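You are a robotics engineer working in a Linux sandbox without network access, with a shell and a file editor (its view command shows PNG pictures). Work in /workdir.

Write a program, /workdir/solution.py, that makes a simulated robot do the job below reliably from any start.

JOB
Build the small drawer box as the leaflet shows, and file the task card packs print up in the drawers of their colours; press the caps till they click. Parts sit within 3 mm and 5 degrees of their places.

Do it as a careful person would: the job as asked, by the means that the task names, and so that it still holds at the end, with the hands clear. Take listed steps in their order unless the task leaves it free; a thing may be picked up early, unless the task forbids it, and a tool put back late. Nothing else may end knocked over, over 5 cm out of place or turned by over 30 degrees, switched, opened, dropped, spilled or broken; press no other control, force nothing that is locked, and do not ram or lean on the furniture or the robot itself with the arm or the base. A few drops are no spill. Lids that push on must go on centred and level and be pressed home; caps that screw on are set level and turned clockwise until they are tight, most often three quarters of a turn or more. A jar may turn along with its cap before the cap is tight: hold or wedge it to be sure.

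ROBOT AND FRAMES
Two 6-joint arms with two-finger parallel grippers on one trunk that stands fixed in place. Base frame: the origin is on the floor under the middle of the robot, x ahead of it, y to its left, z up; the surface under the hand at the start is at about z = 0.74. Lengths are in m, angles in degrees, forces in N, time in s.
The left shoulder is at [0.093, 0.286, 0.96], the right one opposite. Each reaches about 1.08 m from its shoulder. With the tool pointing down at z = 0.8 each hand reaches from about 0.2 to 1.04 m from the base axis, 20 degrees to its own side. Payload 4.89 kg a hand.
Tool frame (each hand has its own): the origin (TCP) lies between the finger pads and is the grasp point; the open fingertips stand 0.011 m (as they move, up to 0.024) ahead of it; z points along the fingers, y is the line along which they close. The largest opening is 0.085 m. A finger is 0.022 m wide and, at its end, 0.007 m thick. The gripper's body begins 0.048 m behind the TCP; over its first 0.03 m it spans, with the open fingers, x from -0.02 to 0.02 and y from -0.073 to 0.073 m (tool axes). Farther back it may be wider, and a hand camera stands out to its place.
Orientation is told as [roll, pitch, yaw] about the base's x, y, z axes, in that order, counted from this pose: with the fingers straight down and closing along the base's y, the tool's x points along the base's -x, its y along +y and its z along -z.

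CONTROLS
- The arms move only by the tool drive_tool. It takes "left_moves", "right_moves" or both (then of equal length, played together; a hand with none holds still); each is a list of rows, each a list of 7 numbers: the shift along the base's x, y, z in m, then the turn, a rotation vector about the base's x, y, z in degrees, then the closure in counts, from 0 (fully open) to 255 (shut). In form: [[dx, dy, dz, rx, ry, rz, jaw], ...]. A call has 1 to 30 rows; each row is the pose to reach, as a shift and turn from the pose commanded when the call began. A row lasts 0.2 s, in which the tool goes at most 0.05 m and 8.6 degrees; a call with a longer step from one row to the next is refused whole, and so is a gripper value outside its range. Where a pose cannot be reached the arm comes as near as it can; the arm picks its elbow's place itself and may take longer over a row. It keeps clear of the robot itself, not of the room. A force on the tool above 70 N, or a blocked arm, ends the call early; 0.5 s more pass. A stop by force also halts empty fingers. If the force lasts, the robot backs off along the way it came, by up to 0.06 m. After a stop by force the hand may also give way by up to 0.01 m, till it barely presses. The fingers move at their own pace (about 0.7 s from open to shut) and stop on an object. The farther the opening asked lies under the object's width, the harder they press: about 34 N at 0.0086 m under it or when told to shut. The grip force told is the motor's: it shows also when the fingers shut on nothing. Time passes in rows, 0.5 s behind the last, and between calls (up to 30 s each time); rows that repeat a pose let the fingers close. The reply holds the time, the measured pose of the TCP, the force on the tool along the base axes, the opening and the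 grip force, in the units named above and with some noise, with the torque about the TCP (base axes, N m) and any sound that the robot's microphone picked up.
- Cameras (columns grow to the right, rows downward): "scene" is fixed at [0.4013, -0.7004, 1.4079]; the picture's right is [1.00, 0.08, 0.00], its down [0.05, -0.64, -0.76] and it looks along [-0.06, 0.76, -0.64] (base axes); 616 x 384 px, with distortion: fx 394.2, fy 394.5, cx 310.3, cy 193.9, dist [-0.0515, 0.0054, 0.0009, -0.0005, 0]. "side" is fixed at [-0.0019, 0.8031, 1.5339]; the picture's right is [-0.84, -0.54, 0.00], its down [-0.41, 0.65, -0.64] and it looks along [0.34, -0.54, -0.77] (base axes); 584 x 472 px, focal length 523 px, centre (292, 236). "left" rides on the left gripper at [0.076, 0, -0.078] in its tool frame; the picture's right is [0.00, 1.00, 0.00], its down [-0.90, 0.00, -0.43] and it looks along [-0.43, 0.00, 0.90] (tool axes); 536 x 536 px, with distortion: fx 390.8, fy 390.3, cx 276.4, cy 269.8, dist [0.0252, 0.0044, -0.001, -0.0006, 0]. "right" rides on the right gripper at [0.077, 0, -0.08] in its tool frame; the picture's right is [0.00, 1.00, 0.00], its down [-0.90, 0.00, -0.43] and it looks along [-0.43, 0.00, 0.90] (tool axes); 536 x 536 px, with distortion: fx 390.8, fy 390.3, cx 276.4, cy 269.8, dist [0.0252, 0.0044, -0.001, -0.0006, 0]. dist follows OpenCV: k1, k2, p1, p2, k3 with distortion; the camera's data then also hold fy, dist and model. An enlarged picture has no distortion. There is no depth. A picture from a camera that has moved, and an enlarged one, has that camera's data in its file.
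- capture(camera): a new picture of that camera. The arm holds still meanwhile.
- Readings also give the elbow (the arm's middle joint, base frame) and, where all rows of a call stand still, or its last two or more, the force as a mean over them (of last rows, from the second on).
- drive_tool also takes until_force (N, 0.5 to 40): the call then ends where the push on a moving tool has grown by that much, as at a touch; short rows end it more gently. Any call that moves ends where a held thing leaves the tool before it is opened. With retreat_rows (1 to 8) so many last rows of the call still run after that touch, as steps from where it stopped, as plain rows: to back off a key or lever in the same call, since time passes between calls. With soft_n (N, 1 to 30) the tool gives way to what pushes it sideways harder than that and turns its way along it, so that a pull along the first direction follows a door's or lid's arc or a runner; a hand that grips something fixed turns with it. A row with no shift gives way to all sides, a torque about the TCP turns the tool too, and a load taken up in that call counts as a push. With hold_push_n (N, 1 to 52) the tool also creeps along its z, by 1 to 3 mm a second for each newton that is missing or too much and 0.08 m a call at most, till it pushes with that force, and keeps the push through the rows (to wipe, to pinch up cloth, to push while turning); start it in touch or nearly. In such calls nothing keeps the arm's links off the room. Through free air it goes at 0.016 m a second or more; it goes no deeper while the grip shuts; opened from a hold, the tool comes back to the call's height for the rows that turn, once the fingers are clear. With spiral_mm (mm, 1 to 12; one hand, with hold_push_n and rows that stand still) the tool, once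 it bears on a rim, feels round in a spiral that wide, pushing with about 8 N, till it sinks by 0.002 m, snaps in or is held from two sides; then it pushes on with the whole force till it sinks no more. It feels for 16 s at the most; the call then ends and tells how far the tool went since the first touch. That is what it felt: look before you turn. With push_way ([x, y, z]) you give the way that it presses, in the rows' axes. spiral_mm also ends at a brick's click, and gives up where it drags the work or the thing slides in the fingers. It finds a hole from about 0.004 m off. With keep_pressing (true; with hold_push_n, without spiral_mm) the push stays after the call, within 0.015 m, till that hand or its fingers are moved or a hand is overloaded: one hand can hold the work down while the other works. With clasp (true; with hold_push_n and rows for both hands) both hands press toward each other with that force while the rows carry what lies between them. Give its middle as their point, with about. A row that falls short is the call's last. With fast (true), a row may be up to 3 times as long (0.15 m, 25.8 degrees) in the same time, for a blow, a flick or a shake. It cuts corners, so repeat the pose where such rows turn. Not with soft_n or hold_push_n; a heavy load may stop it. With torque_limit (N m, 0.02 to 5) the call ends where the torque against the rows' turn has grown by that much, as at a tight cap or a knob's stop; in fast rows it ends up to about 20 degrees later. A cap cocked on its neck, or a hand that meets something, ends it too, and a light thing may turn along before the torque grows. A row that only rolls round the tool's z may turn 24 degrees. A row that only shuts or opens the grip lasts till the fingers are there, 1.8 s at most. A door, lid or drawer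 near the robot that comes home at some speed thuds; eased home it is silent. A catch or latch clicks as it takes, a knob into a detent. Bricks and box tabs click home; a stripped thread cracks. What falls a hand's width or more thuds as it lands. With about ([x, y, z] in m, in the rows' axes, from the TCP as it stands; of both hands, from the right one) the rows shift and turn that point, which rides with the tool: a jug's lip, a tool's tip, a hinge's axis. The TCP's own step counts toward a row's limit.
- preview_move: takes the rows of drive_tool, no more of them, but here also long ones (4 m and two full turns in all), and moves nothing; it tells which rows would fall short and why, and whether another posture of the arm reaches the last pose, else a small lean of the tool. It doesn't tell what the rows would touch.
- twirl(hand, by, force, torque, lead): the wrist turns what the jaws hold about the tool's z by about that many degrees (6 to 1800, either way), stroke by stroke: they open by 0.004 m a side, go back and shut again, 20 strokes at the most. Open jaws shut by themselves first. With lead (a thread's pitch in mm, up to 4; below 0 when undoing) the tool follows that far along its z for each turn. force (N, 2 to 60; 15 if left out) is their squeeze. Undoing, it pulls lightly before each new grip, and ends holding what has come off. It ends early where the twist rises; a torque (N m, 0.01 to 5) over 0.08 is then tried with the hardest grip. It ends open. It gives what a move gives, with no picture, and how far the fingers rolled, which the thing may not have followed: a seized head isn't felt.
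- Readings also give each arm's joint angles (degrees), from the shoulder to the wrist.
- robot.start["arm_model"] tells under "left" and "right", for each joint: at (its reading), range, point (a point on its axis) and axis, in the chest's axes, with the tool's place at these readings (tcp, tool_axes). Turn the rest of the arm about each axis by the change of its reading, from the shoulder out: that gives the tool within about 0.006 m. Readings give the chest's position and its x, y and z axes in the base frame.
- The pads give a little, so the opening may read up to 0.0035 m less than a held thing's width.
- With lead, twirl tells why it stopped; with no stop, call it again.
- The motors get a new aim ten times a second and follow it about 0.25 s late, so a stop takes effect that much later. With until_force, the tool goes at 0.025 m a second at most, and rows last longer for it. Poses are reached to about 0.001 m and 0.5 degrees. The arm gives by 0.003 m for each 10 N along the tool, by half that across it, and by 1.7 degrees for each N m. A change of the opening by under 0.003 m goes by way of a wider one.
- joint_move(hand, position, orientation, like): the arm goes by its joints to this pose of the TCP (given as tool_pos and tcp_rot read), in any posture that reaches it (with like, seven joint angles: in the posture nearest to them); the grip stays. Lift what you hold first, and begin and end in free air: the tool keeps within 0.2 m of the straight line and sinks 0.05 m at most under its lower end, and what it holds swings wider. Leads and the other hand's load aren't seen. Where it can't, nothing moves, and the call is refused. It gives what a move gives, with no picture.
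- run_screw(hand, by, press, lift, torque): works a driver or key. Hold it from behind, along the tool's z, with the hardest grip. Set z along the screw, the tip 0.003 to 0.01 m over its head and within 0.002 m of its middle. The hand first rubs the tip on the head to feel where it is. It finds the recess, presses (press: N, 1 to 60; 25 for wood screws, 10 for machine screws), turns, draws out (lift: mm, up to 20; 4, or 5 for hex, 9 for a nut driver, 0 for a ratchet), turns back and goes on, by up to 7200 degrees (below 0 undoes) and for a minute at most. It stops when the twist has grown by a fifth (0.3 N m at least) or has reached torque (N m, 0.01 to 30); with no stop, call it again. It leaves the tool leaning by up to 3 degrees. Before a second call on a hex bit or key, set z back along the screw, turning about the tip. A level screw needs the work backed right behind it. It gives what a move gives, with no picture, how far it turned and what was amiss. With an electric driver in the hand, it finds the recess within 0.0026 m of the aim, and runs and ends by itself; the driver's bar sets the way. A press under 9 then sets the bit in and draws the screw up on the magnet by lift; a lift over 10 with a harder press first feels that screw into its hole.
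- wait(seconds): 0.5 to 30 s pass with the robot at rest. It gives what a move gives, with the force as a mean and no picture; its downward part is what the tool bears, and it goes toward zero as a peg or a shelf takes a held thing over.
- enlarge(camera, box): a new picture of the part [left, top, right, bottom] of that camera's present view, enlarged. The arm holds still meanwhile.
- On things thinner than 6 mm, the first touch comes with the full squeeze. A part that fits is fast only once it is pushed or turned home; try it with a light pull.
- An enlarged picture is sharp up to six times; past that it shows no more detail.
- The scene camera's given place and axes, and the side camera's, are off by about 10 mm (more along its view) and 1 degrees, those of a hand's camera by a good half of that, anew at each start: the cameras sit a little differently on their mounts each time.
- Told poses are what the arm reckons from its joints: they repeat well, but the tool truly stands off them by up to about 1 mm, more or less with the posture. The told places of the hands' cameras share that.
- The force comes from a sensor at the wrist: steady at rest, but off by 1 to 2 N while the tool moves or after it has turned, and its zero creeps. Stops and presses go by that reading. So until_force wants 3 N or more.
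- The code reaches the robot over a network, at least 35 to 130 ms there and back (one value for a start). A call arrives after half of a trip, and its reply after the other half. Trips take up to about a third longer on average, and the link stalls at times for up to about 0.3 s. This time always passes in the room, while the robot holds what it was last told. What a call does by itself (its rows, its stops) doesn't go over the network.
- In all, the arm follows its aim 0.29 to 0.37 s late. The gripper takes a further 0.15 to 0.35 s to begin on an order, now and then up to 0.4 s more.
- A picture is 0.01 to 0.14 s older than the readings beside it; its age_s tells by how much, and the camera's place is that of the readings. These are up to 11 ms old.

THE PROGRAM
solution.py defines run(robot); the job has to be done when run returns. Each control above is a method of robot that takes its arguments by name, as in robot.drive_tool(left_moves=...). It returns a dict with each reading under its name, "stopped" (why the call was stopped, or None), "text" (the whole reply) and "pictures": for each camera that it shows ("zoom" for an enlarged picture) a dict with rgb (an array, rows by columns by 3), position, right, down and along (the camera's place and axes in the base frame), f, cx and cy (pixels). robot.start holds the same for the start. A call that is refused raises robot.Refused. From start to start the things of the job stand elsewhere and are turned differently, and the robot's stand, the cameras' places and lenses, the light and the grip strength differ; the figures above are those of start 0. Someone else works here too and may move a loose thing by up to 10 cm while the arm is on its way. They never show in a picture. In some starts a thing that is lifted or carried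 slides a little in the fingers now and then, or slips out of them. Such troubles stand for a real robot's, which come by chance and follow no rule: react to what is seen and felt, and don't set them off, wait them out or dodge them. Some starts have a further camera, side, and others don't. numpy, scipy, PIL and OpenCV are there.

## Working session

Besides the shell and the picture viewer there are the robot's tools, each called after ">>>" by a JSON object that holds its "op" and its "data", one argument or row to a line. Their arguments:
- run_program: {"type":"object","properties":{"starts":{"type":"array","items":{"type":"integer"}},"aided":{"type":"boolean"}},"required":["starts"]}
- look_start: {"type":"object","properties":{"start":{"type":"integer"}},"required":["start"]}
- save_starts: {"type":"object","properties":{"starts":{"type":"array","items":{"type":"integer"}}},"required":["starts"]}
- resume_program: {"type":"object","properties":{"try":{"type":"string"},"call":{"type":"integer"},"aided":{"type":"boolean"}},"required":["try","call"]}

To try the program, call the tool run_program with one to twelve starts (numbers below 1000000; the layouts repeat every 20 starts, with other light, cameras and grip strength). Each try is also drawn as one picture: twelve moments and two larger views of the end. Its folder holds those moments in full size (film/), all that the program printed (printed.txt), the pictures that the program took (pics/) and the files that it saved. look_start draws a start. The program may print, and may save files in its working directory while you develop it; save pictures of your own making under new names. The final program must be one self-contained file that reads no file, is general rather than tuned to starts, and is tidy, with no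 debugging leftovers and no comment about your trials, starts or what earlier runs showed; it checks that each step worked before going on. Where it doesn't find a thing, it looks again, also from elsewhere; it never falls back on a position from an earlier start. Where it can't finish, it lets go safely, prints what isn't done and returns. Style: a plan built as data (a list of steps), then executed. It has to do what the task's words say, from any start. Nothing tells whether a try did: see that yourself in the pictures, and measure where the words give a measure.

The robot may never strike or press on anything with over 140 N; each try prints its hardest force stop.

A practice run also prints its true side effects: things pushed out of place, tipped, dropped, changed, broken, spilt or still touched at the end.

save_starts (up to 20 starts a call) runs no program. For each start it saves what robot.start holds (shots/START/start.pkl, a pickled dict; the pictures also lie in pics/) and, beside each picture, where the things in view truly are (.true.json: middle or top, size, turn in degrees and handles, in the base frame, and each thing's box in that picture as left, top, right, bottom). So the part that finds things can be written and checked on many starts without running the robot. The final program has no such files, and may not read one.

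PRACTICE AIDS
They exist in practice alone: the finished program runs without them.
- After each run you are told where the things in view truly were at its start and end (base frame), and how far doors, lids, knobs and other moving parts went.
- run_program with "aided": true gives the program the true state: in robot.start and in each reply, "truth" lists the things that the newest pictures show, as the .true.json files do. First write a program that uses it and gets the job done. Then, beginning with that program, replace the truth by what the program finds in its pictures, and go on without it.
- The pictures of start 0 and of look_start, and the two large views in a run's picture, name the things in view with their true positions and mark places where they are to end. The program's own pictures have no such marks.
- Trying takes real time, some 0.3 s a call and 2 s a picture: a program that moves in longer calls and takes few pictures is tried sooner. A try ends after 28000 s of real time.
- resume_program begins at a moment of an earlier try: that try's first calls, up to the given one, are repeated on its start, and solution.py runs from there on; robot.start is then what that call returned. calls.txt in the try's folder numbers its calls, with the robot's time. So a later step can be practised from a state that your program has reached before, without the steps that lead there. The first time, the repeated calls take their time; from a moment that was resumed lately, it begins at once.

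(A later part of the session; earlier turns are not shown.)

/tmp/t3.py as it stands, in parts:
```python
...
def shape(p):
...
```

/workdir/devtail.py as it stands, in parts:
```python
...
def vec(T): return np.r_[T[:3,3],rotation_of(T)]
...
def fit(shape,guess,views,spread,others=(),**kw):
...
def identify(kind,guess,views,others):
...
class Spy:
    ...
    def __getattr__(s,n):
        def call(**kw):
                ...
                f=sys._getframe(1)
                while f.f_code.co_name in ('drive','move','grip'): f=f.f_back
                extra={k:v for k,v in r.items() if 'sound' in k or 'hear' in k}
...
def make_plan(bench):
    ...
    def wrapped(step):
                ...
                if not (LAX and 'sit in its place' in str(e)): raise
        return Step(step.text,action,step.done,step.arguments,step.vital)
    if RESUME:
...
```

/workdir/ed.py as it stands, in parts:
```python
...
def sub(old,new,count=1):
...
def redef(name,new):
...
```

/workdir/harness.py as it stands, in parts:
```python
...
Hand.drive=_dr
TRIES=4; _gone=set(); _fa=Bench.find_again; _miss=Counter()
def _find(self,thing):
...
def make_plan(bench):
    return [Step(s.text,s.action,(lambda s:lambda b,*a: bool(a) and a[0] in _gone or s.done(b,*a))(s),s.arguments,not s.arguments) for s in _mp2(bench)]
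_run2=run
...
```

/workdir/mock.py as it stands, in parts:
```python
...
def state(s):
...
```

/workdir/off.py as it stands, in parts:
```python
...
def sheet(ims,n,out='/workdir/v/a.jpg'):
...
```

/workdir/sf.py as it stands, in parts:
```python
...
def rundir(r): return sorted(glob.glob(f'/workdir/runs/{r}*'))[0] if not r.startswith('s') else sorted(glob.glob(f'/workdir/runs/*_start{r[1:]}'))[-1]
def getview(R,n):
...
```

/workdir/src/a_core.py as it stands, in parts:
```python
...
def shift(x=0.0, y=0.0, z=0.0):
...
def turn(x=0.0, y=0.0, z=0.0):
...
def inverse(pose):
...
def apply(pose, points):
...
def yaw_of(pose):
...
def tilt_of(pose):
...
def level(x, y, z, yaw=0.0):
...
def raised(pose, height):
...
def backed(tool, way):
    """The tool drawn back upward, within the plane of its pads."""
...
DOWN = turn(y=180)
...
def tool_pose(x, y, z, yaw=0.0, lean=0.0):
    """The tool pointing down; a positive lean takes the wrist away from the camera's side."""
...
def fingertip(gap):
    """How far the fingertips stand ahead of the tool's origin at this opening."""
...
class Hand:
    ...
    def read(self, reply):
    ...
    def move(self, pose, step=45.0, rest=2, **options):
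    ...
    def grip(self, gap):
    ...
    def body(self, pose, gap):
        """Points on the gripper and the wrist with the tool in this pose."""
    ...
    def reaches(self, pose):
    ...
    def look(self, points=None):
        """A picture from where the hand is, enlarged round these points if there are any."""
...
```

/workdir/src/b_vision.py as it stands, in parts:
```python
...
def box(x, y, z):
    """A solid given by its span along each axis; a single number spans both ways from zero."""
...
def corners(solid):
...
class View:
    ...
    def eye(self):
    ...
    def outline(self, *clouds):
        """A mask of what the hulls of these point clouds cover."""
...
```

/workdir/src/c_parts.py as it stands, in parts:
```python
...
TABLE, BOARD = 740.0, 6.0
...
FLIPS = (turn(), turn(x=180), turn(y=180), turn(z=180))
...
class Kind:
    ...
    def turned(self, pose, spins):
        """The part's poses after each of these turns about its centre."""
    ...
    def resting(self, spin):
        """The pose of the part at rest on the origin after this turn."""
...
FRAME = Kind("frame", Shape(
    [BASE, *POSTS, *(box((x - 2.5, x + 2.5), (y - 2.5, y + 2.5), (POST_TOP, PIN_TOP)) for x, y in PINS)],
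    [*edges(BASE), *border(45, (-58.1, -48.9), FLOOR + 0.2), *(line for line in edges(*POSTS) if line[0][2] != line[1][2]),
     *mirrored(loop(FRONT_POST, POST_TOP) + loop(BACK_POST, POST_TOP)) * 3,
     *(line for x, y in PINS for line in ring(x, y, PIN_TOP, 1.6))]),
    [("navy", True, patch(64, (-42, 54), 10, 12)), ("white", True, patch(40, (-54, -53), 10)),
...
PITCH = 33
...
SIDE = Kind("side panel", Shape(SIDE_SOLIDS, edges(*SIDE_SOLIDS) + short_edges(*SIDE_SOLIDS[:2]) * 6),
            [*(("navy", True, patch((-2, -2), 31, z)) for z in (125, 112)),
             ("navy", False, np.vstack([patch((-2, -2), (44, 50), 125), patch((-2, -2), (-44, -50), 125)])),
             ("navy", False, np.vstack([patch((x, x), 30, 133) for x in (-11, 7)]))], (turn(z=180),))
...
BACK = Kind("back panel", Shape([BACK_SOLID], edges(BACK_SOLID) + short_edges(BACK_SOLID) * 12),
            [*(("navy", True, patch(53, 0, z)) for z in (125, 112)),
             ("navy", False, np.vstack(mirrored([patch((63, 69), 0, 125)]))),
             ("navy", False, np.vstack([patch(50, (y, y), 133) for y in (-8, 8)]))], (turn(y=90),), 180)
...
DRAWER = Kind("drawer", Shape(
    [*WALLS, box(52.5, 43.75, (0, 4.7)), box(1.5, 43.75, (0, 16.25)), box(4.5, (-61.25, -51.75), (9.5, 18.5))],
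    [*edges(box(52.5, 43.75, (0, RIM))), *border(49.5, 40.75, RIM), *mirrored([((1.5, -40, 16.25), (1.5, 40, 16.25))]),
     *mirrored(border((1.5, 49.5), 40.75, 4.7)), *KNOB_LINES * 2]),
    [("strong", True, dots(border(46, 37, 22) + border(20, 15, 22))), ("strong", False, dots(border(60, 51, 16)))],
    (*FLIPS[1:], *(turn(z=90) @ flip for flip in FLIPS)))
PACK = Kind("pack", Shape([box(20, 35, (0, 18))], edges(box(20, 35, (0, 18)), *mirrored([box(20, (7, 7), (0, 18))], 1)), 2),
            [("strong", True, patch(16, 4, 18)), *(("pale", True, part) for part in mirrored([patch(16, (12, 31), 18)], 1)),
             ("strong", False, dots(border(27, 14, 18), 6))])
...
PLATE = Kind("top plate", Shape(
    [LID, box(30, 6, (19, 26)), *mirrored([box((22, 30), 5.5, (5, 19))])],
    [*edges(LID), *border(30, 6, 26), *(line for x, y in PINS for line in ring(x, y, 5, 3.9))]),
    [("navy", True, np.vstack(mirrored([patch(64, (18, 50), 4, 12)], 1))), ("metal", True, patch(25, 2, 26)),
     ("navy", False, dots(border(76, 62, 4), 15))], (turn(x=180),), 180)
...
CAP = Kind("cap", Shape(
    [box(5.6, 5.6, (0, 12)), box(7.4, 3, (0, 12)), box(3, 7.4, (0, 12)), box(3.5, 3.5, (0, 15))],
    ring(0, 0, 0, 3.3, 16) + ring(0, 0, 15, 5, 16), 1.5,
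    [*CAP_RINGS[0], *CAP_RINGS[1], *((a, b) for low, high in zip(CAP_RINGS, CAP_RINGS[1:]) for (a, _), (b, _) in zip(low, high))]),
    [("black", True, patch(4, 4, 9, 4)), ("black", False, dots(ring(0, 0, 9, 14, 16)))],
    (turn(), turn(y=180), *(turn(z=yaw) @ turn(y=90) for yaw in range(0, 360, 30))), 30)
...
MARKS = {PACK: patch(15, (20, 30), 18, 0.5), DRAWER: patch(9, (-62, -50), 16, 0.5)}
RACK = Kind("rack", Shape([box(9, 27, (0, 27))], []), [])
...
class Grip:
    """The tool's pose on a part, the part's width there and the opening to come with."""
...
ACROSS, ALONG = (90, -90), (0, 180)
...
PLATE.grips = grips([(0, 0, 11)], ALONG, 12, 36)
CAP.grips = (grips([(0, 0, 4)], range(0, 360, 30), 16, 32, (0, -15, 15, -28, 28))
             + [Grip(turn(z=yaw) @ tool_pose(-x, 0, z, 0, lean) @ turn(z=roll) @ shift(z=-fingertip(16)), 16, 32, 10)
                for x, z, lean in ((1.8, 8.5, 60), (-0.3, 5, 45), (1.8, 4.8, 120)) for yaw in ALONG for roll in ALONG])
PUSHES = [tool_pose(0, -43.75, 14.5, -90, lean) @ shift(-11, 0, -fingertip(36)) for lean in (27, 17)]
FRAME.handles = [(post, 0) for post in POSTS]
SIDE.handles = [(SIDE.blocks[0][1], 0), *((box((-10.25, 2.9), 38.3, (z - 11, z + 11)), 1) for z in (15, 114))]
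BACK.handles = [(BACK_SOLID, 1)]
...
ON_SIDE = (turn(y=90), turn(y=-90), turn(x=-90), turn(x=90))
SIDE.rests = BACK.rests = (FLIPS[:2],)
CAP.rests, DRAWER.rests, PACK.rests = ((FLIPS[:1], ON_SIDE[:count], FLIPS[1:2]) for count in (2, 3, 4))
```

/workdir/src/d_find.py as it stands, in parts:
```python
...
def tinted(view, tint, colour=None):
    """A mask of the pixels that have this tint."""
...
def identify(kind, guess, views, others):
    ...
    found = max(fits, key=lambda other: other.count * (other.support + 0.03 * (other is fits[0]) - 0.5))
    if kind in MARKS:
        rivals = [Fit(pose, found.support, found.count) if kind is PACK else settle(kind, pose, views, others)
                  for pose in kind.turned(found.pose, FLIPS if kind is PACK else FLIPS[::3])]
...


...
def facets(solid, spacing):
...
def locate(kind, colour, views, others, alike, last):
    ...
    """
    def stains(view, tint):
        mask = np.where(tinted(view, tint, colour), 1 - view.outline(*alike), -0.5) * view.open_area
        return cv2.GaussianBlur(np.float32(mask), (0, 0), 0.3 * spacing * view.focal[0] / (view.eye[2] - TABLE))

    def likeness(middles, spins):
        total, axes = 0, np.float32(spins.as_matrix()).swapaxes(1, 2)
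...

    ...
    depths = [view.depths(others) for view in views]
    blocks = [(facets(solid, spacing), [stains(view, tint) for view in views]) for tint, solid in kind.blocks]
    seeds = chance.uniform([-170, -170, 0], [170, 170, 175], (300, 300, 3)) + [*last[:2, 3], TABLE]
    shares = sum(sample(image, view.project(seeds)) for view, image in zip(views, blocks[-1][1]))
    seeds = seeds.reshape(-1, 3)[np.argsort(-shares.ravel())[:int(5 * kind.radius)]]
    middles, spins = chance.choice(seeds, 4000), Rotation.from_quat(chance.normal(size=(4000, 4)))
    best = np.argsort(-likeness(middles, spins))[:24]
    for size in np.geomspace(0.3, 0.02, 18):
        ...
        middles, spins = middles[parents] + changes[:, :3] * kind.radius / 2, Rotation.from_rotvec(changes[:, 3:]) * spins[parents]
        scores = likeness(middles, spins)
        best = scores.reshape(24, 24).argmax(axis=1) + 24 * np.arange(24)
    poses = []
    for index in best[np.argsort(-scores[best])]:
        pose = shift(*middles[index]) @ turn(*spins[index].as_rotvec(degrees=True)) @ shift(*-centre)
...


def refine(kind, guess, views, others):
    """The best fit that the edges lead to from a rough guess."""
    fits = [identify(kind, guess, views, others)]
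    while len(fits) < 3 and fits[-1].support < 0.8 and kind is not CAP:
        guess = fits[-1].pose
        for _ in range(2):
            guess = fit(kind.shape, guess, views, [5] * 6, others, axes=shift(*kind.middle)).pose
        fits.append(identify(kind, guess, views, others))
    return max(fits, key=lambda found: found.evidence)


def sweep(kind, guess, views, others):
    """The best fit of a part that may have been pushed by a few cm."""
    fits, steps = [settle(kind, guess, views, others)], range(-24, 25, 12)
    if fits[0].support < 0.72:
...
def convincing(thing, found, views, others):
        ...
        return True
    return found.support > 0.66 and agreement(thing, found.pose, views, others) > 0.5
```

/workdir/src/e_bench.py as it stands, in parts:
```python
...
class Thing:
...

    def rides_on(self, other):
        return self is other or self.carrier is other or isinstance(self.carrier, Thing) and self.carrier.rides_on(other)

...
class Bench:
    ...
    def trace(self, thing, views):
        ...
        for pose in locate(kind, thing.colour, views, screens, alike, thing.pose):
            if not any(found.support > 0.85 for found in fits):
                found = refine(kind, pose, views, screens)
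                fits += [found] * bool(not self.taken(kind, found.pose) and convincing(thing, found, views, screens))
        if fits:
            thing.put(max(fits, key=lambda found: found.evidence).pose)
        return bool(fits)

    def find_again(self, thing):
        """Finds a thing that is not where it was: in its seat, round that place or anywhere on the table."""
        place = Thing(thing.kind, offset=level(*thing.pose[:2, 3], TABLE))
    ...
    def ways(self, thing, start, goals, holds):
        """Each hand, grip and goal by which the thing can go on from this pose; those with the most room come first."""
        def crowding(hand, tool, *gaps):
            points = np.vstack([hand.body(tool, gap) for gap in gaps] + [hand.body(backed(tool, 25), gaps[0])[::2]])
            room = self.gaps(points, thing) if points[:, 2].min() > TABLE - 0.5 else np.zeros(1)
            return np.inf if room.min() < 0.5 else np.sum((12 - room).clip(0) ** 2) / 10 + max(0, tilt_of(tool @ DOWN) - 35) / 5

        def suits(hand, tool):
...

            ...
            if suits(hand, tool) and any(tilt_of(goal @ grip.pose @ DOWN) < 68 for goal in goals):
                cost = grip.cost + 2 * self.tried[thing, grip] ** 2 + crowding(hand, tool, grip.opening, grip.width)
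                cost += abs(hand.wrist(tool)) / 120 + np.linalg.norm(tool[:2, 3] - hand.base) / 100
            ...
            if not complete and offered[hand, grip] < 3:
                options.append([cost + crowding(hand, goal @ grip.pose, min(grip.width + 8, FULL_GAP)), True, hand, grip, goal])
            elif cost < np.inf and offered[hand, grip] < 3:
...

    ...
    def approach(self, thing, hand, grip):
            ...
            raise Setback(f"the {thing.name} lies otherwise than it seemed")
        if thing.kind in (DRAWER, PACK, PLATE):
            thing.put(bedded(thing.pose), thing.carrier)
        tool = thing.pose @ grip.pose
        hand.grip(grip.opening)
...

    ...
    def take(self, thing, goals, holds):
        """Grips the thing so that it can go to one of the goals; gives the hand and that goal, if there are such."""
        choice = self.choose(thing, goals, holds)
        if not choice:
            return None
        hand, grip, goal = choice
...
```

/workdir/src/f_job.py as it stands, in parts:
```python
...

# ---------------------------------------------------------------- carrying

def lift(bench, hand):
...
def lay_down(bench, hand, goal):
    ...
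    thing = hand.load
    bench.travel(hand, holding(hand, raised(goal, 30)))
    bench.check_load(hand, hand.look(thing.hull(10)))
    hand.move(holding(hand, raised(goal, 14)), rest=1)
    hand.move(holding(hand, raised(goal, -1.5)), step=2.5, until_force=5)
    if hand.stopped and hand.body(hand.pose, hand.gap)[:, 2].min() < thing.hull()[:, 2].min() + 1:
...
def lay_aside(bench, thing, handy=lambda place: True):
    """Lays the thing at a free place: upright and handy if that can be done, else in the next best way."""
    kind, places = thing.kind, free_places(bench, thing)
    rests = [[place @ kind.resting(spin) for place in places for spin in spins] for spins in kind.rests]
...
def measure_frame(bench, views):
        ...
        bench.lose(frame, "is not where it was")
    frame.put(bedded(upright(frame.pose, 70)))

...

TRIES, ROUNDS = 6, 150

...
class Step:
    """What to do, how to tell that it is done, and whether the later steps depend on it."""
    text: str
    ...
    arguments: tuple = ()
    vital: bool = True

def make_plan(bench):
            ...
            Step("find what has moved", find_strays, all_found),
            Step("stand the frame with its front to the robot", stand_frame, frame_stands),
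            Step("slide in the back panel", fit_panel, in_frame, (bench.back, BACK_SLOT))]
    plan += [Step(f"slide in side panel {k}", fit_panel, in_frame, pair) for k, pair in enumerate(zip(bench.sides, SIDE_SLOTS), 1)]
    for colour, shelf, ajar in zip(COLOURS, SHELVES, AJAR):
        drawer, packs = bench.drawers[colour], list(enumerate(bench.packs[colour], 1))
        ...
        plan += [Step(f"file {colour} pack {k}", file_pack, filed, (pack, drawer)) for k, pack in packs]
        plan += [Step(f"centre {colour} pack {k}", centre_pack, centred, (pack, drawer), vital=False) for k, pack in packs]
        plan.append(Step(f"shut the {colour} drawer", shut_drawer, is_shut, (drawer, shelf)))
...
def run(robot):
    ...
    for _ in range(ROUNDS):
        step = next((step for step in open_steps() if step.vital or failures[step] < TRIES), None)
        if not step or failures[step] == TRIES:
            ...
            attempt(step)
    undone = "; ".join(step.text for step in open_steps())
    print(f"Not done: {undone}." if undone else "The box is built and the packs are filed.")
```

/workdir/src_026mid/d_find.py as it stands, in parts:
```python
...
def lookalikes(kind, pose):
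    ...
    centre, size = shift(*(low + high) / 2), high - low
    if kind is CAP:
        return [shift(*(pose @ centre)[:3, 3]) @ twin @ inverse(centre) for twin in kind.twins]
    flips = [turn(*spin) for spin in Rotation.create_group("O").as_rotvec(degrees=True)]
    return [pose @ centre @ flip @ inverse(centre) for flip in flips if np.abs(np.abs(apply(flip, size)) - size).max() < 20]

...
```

View /workdir/v/a.jpg

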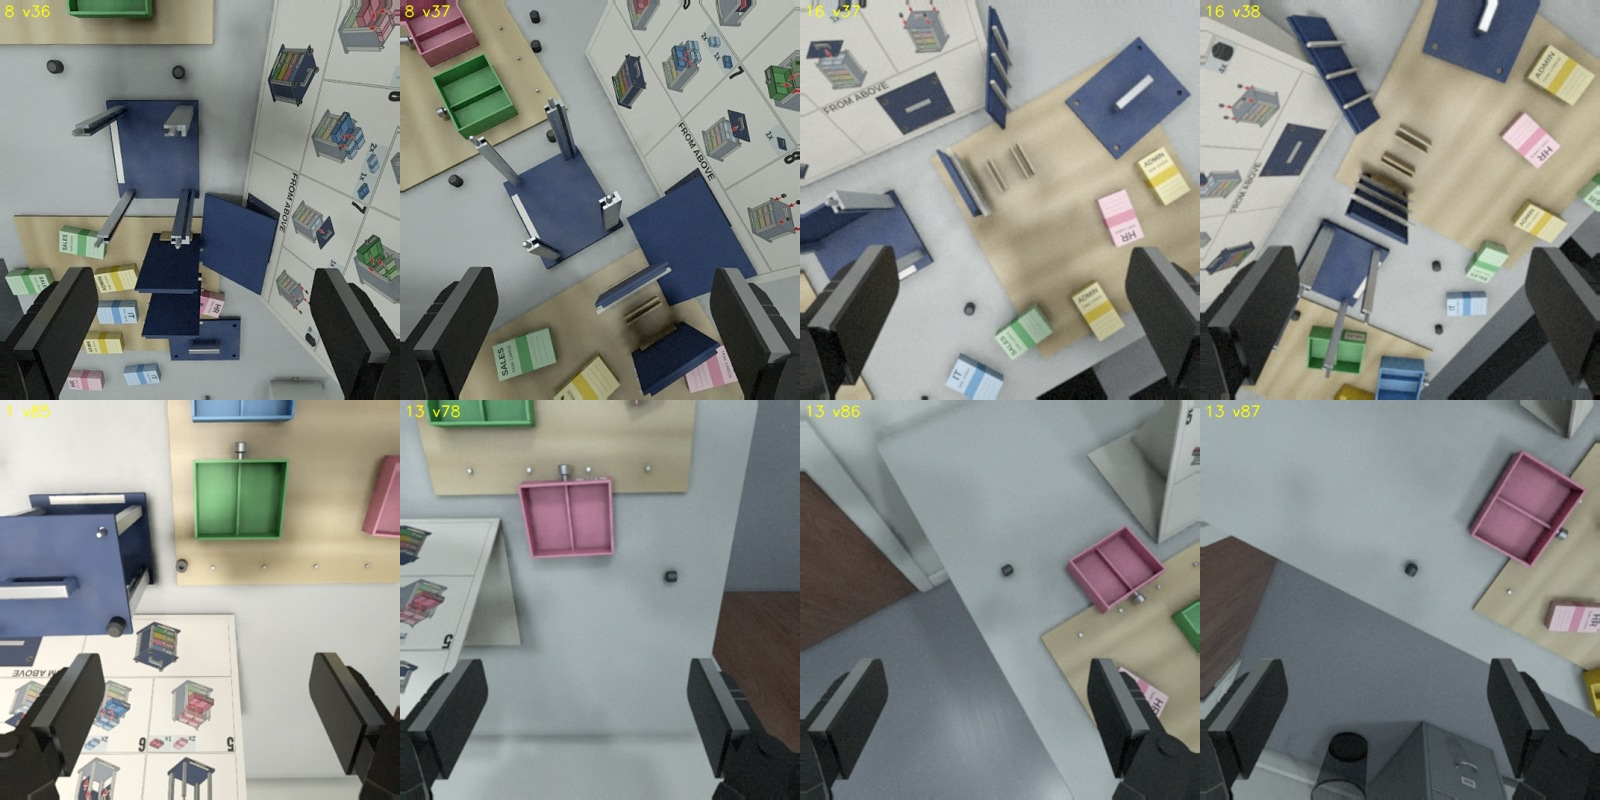

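```bash
cd /workdir; cat > fl.sh <<'EOF'
#!/bin/bash
sed -E 's/  +/ /g; s/\[ /[/g; s/ \]/]/g; s/\{.until_force.: ([0-9]+)\}/uf\1/; s/stopped in row [0-9]+ \([a-z]+ hand\): /STOP /' | awk '/ measure /{if(m++)next} !/ measure /{m=0} {print}' | cut -c1-${1:-120}
EOF
chmod +x fl.sh; sed -i "s/in ('drive','move','grip'): f=f.f_back/in ('drive','move','grip','_dr'): f=f.f_back/" devtail.py; grep -B3 -A16 "RESCUE cap" runs/037_start13/log.txt | ./fl.sh
cat > t13.py <<'EOF'
# which rescue ways exist: t13.py RUN call partIndex
exec(open('/workdir/t11.py').read().split("if __name__=='__main__':\n    pics")[0])
def why(r,c,i):
    b=state(rundir(r),c); t=b.parts[i]; k=t.kind; t0=time.time(); P=free_places(b,t)
    print(r,t.name,np.round(vec(t.pose)),'places',[np.round(p[:2,3]).tolist() for p in P[::8]],'grips',len(k.all_grips))
    C=Counter()
    for g,h in itertools.product(k.all_grips,b.hands):
        tool=t.pose@g.pose
        if tilt_of(tool@DOWN)>=68: continue
        if not(h.reaches(tool) and h.reaches(raised(tool,HOVER))): C['reach']+=1; continue
        pts=np.vstack([h.body(tool,x) for x in (g.opening,g.width)])
        if pts[:,2].min()<TABLE-.5: C['table']+=1; continue
        hit=[o.name for o in b.around(t) if o.distances(pts).min()<.5]
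        C[hit[0] if hit else f'OK{g.width:.0f}/{tilt_of(tool@DOWN):.0f}']+=1
    print('  ',dict(C))
    for spins in k.rests: print('  ways',len(list(itertools.islice(b.ways(t,t.pose,[raised(p@k.resting(s),DROP) for p in P for s in spins],k.all_grips),20))),end='')
    print(f'  {time.time()-t0:.0f}s'); return b,t
if __name__=='__main__':
    for a in (('037_start8',155,2),('037_start16',162,3),('037_start1',384,20),('037_start13',363,19),('037_start13',411,19)): why(*a)
EOF
python3 t13.py; ls runs/037_start13/v/*.state | tail -12 | xargs -n1 basename | tr '\n' ' '
```

```text
 #394 _dr l [712.5 535.4 767.3] F[-0.5 0.2 0.2] g31.6 uf8 
 fit480 stays cap v[91] s=0.88 n=74 d=[0.7 0. -0.9 0.1 -0.1 0.] at [712.4 557.2 747.4]
 #396 _dr l [712.5 535.4 767.3] F[-0.9 0.3 0.5] g15.1 
 RESCUE cap tilt 90 -> 0 tool 30 -> 60 gap 15
 #397 _dr l [712.3 535.6 797.7] F[-0.1 -0.4 -0.4] g15.1 
 #399 _dr l [593.4 334.8 828.5] F[0.4 1.1 -1.] g15.1 
 #400 _dr l [467.6 71.3 924.] F[3.1 1.7 -2.6] g15.1 
 fit481 measure cap v[92] s=1.00 n=37 d=[-0.3 0. 0.2 0.1 -0.3 -0.] at [451.3 80.5 903.2]
 fit488 aim frame v[93] s=0.96 n=51 d=[0.1 0.2 -0. 0. 0. 0.1] at [487. 143.3 740.]
 #403 _dr l [461.7 74.5 931.2] F[-0.1 -0.1 0.] g15.1 uf10 
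 #404 _dr l [461.9 74.7 924.4] F[0.2 -0.6 -0.8] g15.1 uf8 
 #405 _dr l [460.9 75.2 919.2] F[-0.3 0.6 0.1] g15.1 uf8 
 #406 _dr l [461.7 75.2 912.1] F[-0.5 -0.2 0.6] g15.1 uf5 
 #407 _dr l [461.7 75.3 908.3] F[0.2 0.4 1.2] g15.6 uf14 STOP the force on the tool changed by as much as was asked; the
037_start8 back panel [ 730.   99.  782.   38.  110. -111.] places [[829.0, -172.0], [853.0, -172.0], [841.0, -196.0]] grips 366
   {'reach': 206, 'leaflet': 4, 'table': 10}
  ways 0  1s
037_start16 side panel [ 594. -144.  784.   77.   56.   35.] places [[664.0, -276.0], [664.0, -300.0], [687.0, -288.0]] grips 226
   {'side panel': 32, 'reach': 38, 'leaflet': 13, 'table': 3, 'frame': 2}
  ways 0  2s
037_start1 cap [ 507.  110.  762.   -0. -180.    0.] places [[490.0, 267.0], [586.0, 255.0], [467.0, 279.0]] grips 72
   {'table': 3, 'frame': 2, 'reach': 2, 'leaflet': 1}
  ways 0  ways 0  ways 0  1s
037_start13 cap [714. 557. 745.  79.  37. -43.] places [[710.0, 553.0], [734.0, 553.0], [687.0, 553.0]] grips 72
   {'table': 14, 'reach': 14}
  ways 0  ways 0  ways 0  2s
037_start13 cap [445.  84. 888.  -0.   0. 150.] places [[416.0, -30.0], [393.0, -42.0], [369.0, -30.0]] grips 72
   {'reach': 13, 'OK16/0': 22, 'OK16/15': 44, 'OK16/28': 45, 'top plate': 12}
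  ways 20  ways 9  ways 0  5s
311.state 335.state 351.state 363.state 375.state 387.state 411.state 423.state 435.state 447.state 459.state 70.state 
```

```bash
cd /workdir; cat > /tmp/x.py <<'EOF'
exec(open('/workdir/t13.py').read().split("if __name__=='__main__':\n    for a in (('037")[0])
why('037_start13',411,20); why('037_start13',435,20)
pics=[]
for r,c,i,vs in (('037_start0',203,3,(47,48,49,50)),('037_start2',154,3,(37,38,39,40)),('037_start16',214,4,(55,56,57,58))): one(rundir(r),c,i,vs,pics)
sheet(pics,4)
EOF
python3 /tmp/x.py
```

```text
037_start13 cap [372. 240. 747.  67.  71. -67.] places [[264.0, 196.0], [264.0, 172.0], [264.0, 149.0]] grips 72
   {'table': 12, 'frame': 8, 'board': 2, 'reach': 2}
  ways 0  ways 0  ways 0  2s
037_start13 cap [372. 240. 748.  68.  70. -68.] places [[264.0, 196.0], [264.0, 172.0], [264.0, 149.0]] grips 72
   {'table': 12, 'frame': 8, 'board': 4}
  ways 0  ways 0  ways 0  2s
037_start0 203 side panel False 14s err [127. 123.   0.] tilt 0 0.26/1117 c33 e30 | 0.29/1079 c28 e28 | 0.30/1072 c27 e27 | 0.24/979 c19 e16 | 0.41/1072 c13 e13 | 0.41/1072 c13 e13 | 0.25/1134 c34 e32 | 0.31/1191 c35 e35 | 0.30/1193 c36 e35
037_start2 154 side panel False 15s err [ 125. -165.  -90.] tilt 0 0.31/1383 c28 e28 | 0.39/1375 c38 e38 | 0.39/1376 c38 e38 | 0.34/1200 c33 e33 | 0.33/1286 c32 e32 | 0.33/1280 c32 e32 | 0.34/1448 c23 e19 | 0.36/1440 c22 e21 | 0.36/1441 c21 e21
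037_start16 214 side panel False 16s err [ 163. -180.  -27.] tilt 0 0.65/2427 c4 e1 | 0.65/2429 c1 e1 | 0.65/2429 c1 e1 | 0.53/1090 c12 e13 | 0.65/2429 c11 e1 | 0.65/2429 c1 e1 | 0.42/1069 c15 e17 | 0.65/2429 c11 e1 | 0.65/2429 c1 e1
```

View /workdir/v/a.jpg

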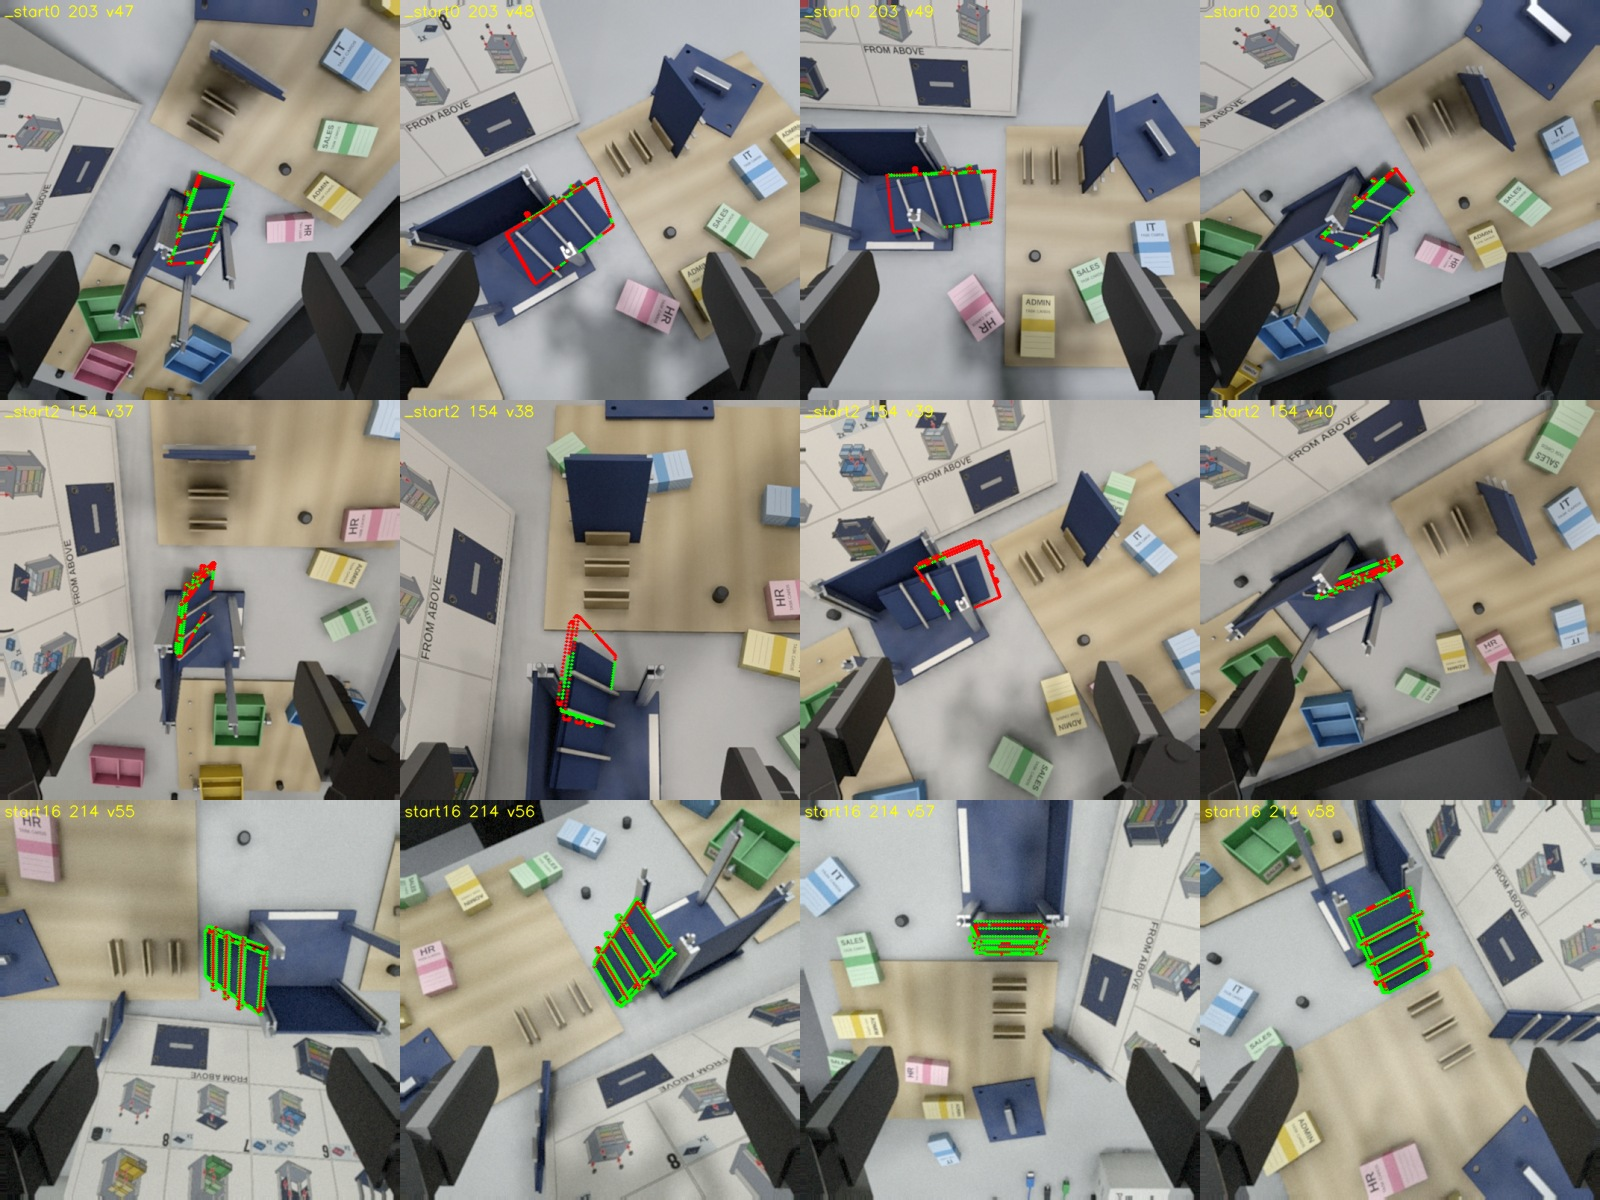

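```bash
cd /workdir; cat > /tmp/e.py <<'EOF'
import sys; sys.path.insert(0,'/workdir')
from ed import *
redef('bedded','''
def bedded(kind, pose):
    """The pose laid flat on the table or a board, if it nearly is."""
    for spin, yaw in itertools.product(itertools.chain(*kind.rests), range(0, 360, kind.period)):
        rest = kind.resting(spin) @ turn(z=yaw)
        place = pose @ inverse(rest)
        floor = TABLE + BOARD * (place[2, 3] > TABLE + BOARD / 2)
        if abs(place[2, 3] - floor) < 2.2 and tilt_of(place) < (17 if kind is CAP else 1.6):
            return level(*apply(pose, kind.centre)[:2], floor, yaw_of(place)) @ rest
    return pose
''')
sub('''        if thing.kind in (DRAWER, PACK, PLATE):
            thing.put(bedded(thing.pose), thing.carrier)
''','''        thing.bed()
''')
sub('''    def rides_on(self, other):''','''    def bed(self):
        if self.kind in (DRAWER, PACK, PLATE, CAP):
            self.put(bedded(self.kind, self.pose), self.carrier)

    def rides_on(self, other):''')
sub('''        choice = self.choose(thing, goals, holds)
        if not choice:
            return None''','''        thing.bed()
        choice = self.choose(thing, goals, holds)
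        if not choice:
            return None''')
sub('bedded(upright(frame.pose, 70))','bedded(FRAME, upright(frame.pose, 70))')
sub('''    if kind in MARKS:
        rivals''','''    if kind is CAP:
        found.pose = found.pose @ turn(z=-yaw_of(inverse(guess) @ found.pose))
    if kind in MARKS:
        rivals''')
redef('refine','''
def refine(kind, guess, views, others):
    """The best fit that the edges lead to from a rough guess."""
    def loose(pose):
        return fit(kind.shape, pose, views, [5] * 6, others, axes=shift(*kind.middle))

    found, lengthwise = identify(kind, guess, views, others), np.eye(3)[np.argmax(kind.bounds[1] - kind.bounds[0])]
    for slides in ([0], [-14, 14, -30, 30]):
        if found.support < 0.75 and kind is not CAP:
            guesses = [pose @ shift(*slide * lengthwise) for slide in slides for pose in kind.turned(found.pose, FLIPS[::3])]
            rough = max(map(loose, guesses), key=lambda other: other.support)
            found = max(found, identify(kind, loose(rough.pose).pose, views, others), key=lambda other: other.support)
    return found
''')
sub('''            if not any(found.support > 0.85 for found in fits):
                found = refine(kind, pose, views, screens)
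                fits += [found] * bool(not self.taken(kind, found.pose) and convincing(thing, found, views, screens))
        if fits:
            thing.put(max(fits, key=lambda found: found.evidence).pose)
''','''            found = refine(kind, pose, views, screens)
            if not self.taken(kind, found.pose) and convincing(thing, found, views, screens):
                fits.append(found)
                if found.support > 0.8:
                    break
        if fits:
            thing.put(max(fits, key=lambda found: found.count * (found.support - 0.5)).pose)
''')
sub('''    return found.support > 0.66 and agreement''','''    return found.support > (0.6 if thing.kind is SIDE else 0.66) and agreement''')
sub('''             + [Grip(turn(z=yaw) @ tool_pose(-x, 0, z, 0, lean) @ turn(z=roll) @ shift(z=-fingertip(16)), 16, 32, 10)
                for x, z, lean in ((1.8, 8.5, 60), (-0.3, 5, 45), (1.8, 4.8, 120)) for yaw in ALONG for roll in ALONG])''',
'''             + [Grip(turn(z=yaw) @ tool_pose(-x, 0, z, 0, lean) @ turn(z=roll) @ shift(z=-fingertip(16)), 16, 28, 10 - x)
                for lean, x, z in CAP_SLANTS for yaw in range(0, 360, 30) for roll in ALONG])''')
sub('''CAP.grips = (''','''# For a cap that has tipped over: the tool's angle to its axis, and where the fingertips end past and along that axis.
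CAP_SLANTS = ((45, -0.3, 5), (60, 1.8, 8.5), (90, 1.8, 6), (90, 4, 6), (120, 1.8, 4.8), (135, 0, 6.5), (150, 0, 8), (180, 0, 8))
CAP.grips = (''')
sub('''SIDE.handles = [(SIDE.blocks[0][1], 0), *((box((-10.25, 2.9), 38.3, (z - 11, z + 11)), 1) for z in (15, 114))]''',
'''SIDE.handles = ([(box((-5.25, 1.75), 38, (z - 15, z + 15)), 0) for z in range(15, 129, PITCH)]
                + [(box((-10.25, 2.9), 38.3, (z - 11, z + 11)), 1) for z in range(15, 129, PITCH)])''')
sub('''SIDE.rests = BACK.rests = (FLIPS[:2],)''','''SIDE.rests, BACK.rests = (FLIPS[:2], ON_SIDE[:2]), (FLIPS[:2],)''')
# self-collision on the way in and out
sub('''        def crowding(hand, tool, *gaps):
            points = np.vstack([hand.body(tool, gap) for gap in gaps] + [hand.body(backed(tool, 25), gaps[0])[::2]])
            room = self.gaps(points, thing) if points[:, 2].min() > TABLE - 0.5 else np.zeros(1)
            return np.inf if room.min() < 0.5 else np.sum((12 - room).clip(0) ** 2) / 10 + max(0, tilt_of(tool @ DOWN) - 35) / 5
''','''        def crowding(hand, pose, grip, *gaps):
            tool = pose @ grip.pose
            leaving = np.vstack([hand.body(backed(tool, way), gaps[0])[way % 3::3] for way in (12, 25, 41)])
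            points = np.vstack([leaving, *(hand.body(tool, gap) for gap in gaps)])
            if points[:, 2].min() < TABLE - 0.5 or thing.kind is SIDE and thing.distances(leaving).min() < 0.5:
                return np.inf
            room = self.gaps(points, thing)
            return np.inf if room.min() < 0.5 else np.sum((12 - room).clip(0) ** 2) / 10 + max(0, tilt_of(tool @ DOWN) - 35) / 5
''')
sub('crowding(hand, tool, grip.opening, grip.width)','crowding(hand, start, grip, grip.opening, grip.width)')
sub('crowding(hand, goal @ grip.pose, min','crowding(hand, goal, grip, min')
# rack relay
sub('''# ---------------------------------------------------------------- carrying
''','''def free_racks(bench):
    """Places for the back panel, which can't stand by itself: the slots that the side panels have left."""
    return [bedded(RACK, upright(rack.pose)) @ turn(z=yaw) for rack in bench.racks[1:] for yaw in ACROSS
            if not any(map(rack.holds, bench.sides))]


# ---------------------------------------------------------------- carrying
''')
sub('bedded(RACK, upright(rack.pose)) @ turn(z=yaw)','level(*rack.pose[:2, 3], TABLE + BOARD, yaw_of(rack.pose) + yaw)')
sub('''    kind, places = thing.kind, free_places(bench, thing)''','''    kind, places = thing.kind, free_racks(bench) if thing.kind is BACK else free_places(bench, thing)''')
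sub('''    hand.move(holding(hand, raised(goal, 14)), rest=1)
''','''    hand.move(holding(hand, raised(goal, 30)), rest=1)
''')
sub('''    bench.travel(hand, holding(hand, raised(goal, 30)))
    bench.check_load(hand, hand.look(thing.hull(10)))''','''    bench.travel(hand, holding(hand, raised(goal, 40)))
    bench.check_load(hand, hand.look(thing.hull(10)))''')
# plan
sub('''TRIES, ROUNDS = 6, 150''','''TRIES, ROUNDS = 8, 180''')
sub('''    """What to do, how to tell that it is done, and whether the later steps depend on it."""''','''    """What to do and how to tell that it is done; after as many failures as its patience, the next steps go ahead."""''')
sub('''    vital: bool = True''','''    patience: float = np.inf''')
sub(', vital=False)',', patience=5)')
sub('step.vital or failures[step] < TRIES','failures[step] < step.patience')
sub('''stand_frame, frame_stands),
            Step("slide in the back panel", fit_panel, in_frame, (bench.back, BACK_SLOT))]
    plan += [Step(f"slide in side panel {k}", fit_panel, in_frame, pair) for k, pair in enumerate(zip(bench.sides, SIDE_SLOTS), 1)]
''','''stand_frame, frame_stands)]
    # A panel that has fallen may come within reach once the others are in.
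    panels = list(zip(("back", "right side", "left side"), (bench.back, *bench.sides), (BACK_SLOT, *SIDE_SLOTS)))
    plan += [Step(f"slide in the {name} panel", fit_panel, in_frame, (panel, slot), patience)
             for patience in (3, np.inf) for name, panel, slot in panels]
''')
sub('''"; ".join(step.text for step in open_steps())''','''"; ".join(dict.fromkeys(step.text for step in open_steps()))''')
EOF
python3 /tmp/e.py; sed -i 's/step.vital/step.patience/' devtail.py; sed -i 's/s.arguments,not s.arguments)/s.arguments,min(s.patience,4) if s.arguments else np.inf)/; s/TRIES=4;/TRIES=6;/' harness.py
cat >> /tmp/x.py <<'EOF'
for r,c,vs in (('035_start11',180,(40,41,42,43)),('026_start4',213,(48,49,50))): one(rundir(r),c,None,vs,None)
EOF
python3 /tmp/x.py & python3 t13.py > /tmp/o.txt; wait; cat /tmp/o.txt
```

```text
037_start13 cap [372. 240. 747.  67.  71. -67.] places [[264.0, 196.0], [264.0, 172.0], [264.0, 149.0]] grips 252
   {'table': 58, 'frame': 8, 'reach': 50, 'board': 10, 'blue drawer': 2}
  ways 0  ways 0  ways 0  2s
037_start13 cap [372. 240. 748.  68.  70. -68.] places [[264.0, 196.0], [264.0, 172.0], [264.0, 149.0]] grips 252
   {'table': 58, 'frame': 8, 'reach': 48, 'OK16/0': 4, 'board': 9, 'blue drawer': 1}
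  ways 0  ways 12  ways 0  2s
037_start0 203 side panel True 27s err [   1. -129.    0.] tilt 90 0.26/1117 c33 e30 | 0.29/1079 c28 e28 | 0.40/1034 c42 e42 | 0.24/979 c19 e16 | 0.41/1072 c13 e13 | 0.78/2356 c1 e1 | 0.25/1134 c34 e32 | 0.31/1191 c35 e35 | 0.36/1152 c53 e53
037_start2 154 side panel False 25s err [ 125. -165.  -90.] tilt 0 0.31/1383 c28 e28 | 0.39/1375 c38 e38 | 0.37/1188 c46 e46 | 0.34/1200 c33 e33 | 0.33/1286 c32 e32 | 0.36/1286 c29 e29 | 0.34/1448 c23 e19 | 0.36/1440 c22 e21 | 0.37/1174 c44 e44
037_start16 214 side panel True 23s err [   1. -180.    0.] tilt 27 0.65/2427 c4 e1 | 0.65/2429 c1 e1 | 0.65/2429 c1 e1 | 0.53/1090 c12 e13 | 0.65/2429 c1 e1 | 0.65/2429 c1 e1 | 0.42/1069 c15 e17 | 0.65/2429 c1 e1 | 0.65/2429 c1 e1
035_start11 180 side panel True 4s err [   1. -180.   -0.] tilt 18 0.56/1593 c13 e13 | 0.87/1785 c10 e1
026_start4 213 side panel True 2s err [  0. 180.  -0.] tilt 42 0.81/1877 c5 e0
037_start8 back panel [ 730.   99.  782.   38.  110. -111.] places [[829.0, -172.0], [853.0, -172.0], [841.0, -196.0]] grips 366
   {'reach': 206, 'leaflet': 4, 'table': 10}
  ways 0  1s
037_start16 side panel [ 594. -144.  784.   77.   56.   35.] places [[664.0, -276.0], [664.0, -300.0], [687.0, -288.0]] grips 314
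   {'side panel': 37, 'OK7/14': 2, 'reach': 50, 'leaflet': 25, 'OK7/18': 1, 'table': 3, 'frame': 2}
  ways 0  ways 0  2s
037_start1 cap [ 507.  110.  762.   -0. -180.    0.] places [[490.0, 267.0], [586.0, 255.0], [467.0, 279.0]] grips 252
   {'table': 19, 'frame': 23, 'green drawer': 9, 'reach': 21, 'leaflet': 10, 'top plate': 68, 'OK16/45': 10, 'OK16/30': 18, 'OK16/0': 10, 'cap': 4}
  ways 0  ways 0  ways 20  7s
037_start13 cap [714. 557. 745.  79.  37. -43.] places [[710.0, 553.0], [734.0, 553.0], [687.0, 553.0]] grips 252
   {'table': 50, 'reach': 64, 'OK16/10': 2}
  ways 0  ways 6  ways 0  2s
037_start13 cap [445.  84. 888.  -0.   0. 150.] places [[416.0, -30.0], [393.0, -42.0], [369.0, -30.0]] grips 252
   {'reach': 20, 'OK16/0': 22, 'OK16/15': 44, 'OK16/28': 45, 'top plate': 77, 'OK16/60': 8}
  ways 20  ways 9  ways 0  9s
```

```bash
cd /workdir; cat > /tmp/e.py <<'EOF'
import sys; sys.path.insert(0,'/workdir')
from ed import *
sub('''SIDE.rests, BACK.rests = (FLIPS[:2], ON_SIDE[:2]), (FLIPS[:2],)''','''SIDE.rests, BACK.rests = (FLIPS[:2], ON_SIDE), (FLIPS[:2], ON_SIDE[:2])''')
sub('''        mask = np.where(tinted(view, tint, colour), 1 - view.outline(*alike), -0.5) * view.open_area
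        return cv2.GaussianBlur(np.float32(mask), (0, 0), 0.3 * spacing * view.focal[0] / (view.eye[2] - TABLE))

    def likeness(middles, spins):''','''        mask = np.where(tinted(view, tint, colour), np.where(view.outline(*alike), credit, 1), -0.5) * view.open_area
        return cv2.GaussianBlur(np.float32(mask), (0, 0), 0.3 * spacing * view.focal[0] / (view.eye[2] - TABLE))

    def likeness(middles, spins, blocks):''')
sub('def stains(view, tint):','def stains(view, tint, credit):')
sub('''    blocks = [(facets(solid, spacing), [stains(view, tint) for view in views]) for tint, solid in kind.blocks]''',
'''    strict, lenient = ([(facets(solid, spacing), [stains(view, tint, credit) for view in views]) for tint, solid in kind.blocks]
                       for credit in (0, CREDIT))''')
sub('zip(views, blocks[-1][1])','zip(views, strict[-1][1])')
sub('np.argsort(-likeness(middles, spins))[:24]','np.argsort(-likeness(middles, spins, strict))[:24]')
sub('''        scores = likeness(middles, spins)
        best = scores.reshape(24, 24)''','''        best = likeness(middles, spins, strict if size > 0.15 else lenient).reshape(24, 24)''')
sub('best[np.argsort(-scores[best])]','best[np.argsort(-likeness(middles[best], spins[best], strict))]')
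EOF
python3 /tmp/e.py; sed -i 's/k=t.kind; t0=time.time(); P=/k=t.kind; t.bed(); t0=time.time(); P=/' t13.py
cat > /tmp/x.py <<'EOF'
exec(open('/workdir/t11.py').read().split("if __name__=='__main__':\n    pics")[0])
def coarse(r,c,i,vs):
    global CREDIT
    R=rundir(r); b=state(R,c); t=b.parts[i] if i else next(t for t in b.parts if t.lost); V=[getview(R,n) for n in vs]; T=truth_of(R,V); t.put(t.pose); t.lost=True
    alike=[apply(o.pose,corners(s)) for o in b.known() for s in o.kind.shape.solids if o.colour==t.colour]
    for CREDIT in (0,.15,.3,.5):
        print(r,CREDIT,[np.round(np.array(err(Thing(t.kind,t.colour,p),T)))[0] for p in locate(t.kind,t.colour,V,b.screens(t),alike,t.pose)])
np.set_printoptions(legacy='1.25')
for a in (('037_start0',203,3,(47,48,49,50)),('037_start2',154,3,(37,38,39,40)),('037_start16',214,4,(55,56,57,58)),('035_start11',180,None,(40,41,42,43))): coarse(*a)
EOF
python3 /tmp/x.py & python3 t13.py > /tmp/o.txt; wait; sed -n 4,12p /tmp/o.txt
```

```text
037_start0 0 [33.0, 19.0, 34.0]
037_start0 0.15 [34.0, 19.0, 26.0]
037_start0 0.3 [34.0, 41.0, 19.0]
037_start0 0.5 [36.0, 18.0, 42.0]
037_start2 0 [28.0, 33.0, 23.0]
037_start2 0.15 [34.0, 34.0, 22.0]
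037_start2 0.3 [37.0, 39.0, 41.0]
037_start2 0.5 [48.0, 44.0, 27.0]
037_start16 0 [4.0, 12.0, 15.0]
037_start16 0.15 [5.0, 31.0, 24.0]
037_start16 0.3 [25.0, 25.0, 36.0]
037_start16 0.5 [38.0, 39.0, 51.0]
035_start11 0 [13.0, 18.0, 22.0]
035_start11 0.15 [17.0, 15.0, 18.0]
035_start11 0.3 [28.0, 30.0, 28.0]
035_start11 0.5 [38.0, 26.0, 30.0]
037_start16 side panel [ 594. -144.  784.   77.   56.   35.] places [[664.0, -276.0], [664.0, -300.0], [687.0, -288.0]] grips 314
   {'side panel': 37, 'OK7/14': 2, 'reach': 50, 'leaflet': 25, 'OK7/18': 1, 'table': 3, 'frame': 2}
  ways 0  ways 6  2s
037_start1 cap [507. 110. 761.   0. 180.   0.] places [[490.0, 267.0], [586.0, 255.0], [467.0, 279.0]] grips 252
   {'table': 21, 'frame': 23, 'green drawer': 7, 'reach': 21, 'leaflet': 10, 'top plate': 69, 'OK16/45': 9, 'OK16/30': 18, 'OK16/0': 10, 'cap': 4}
  ways 0  ways 0  ways 20  7s
037_start13 cap [714. 557. 747.  82.  46. -48.] places [[710.0, 553.0], [734.0, 553.0], [687.0, 553.0]] grips 252
   {'table': 46, 'reach': 70, 'leaflet': 2, 'OK16/30': 4, 'OK16/0': 4, 'OK16/45': 2}
  ways 3  ways 12  ways 9  3s
```

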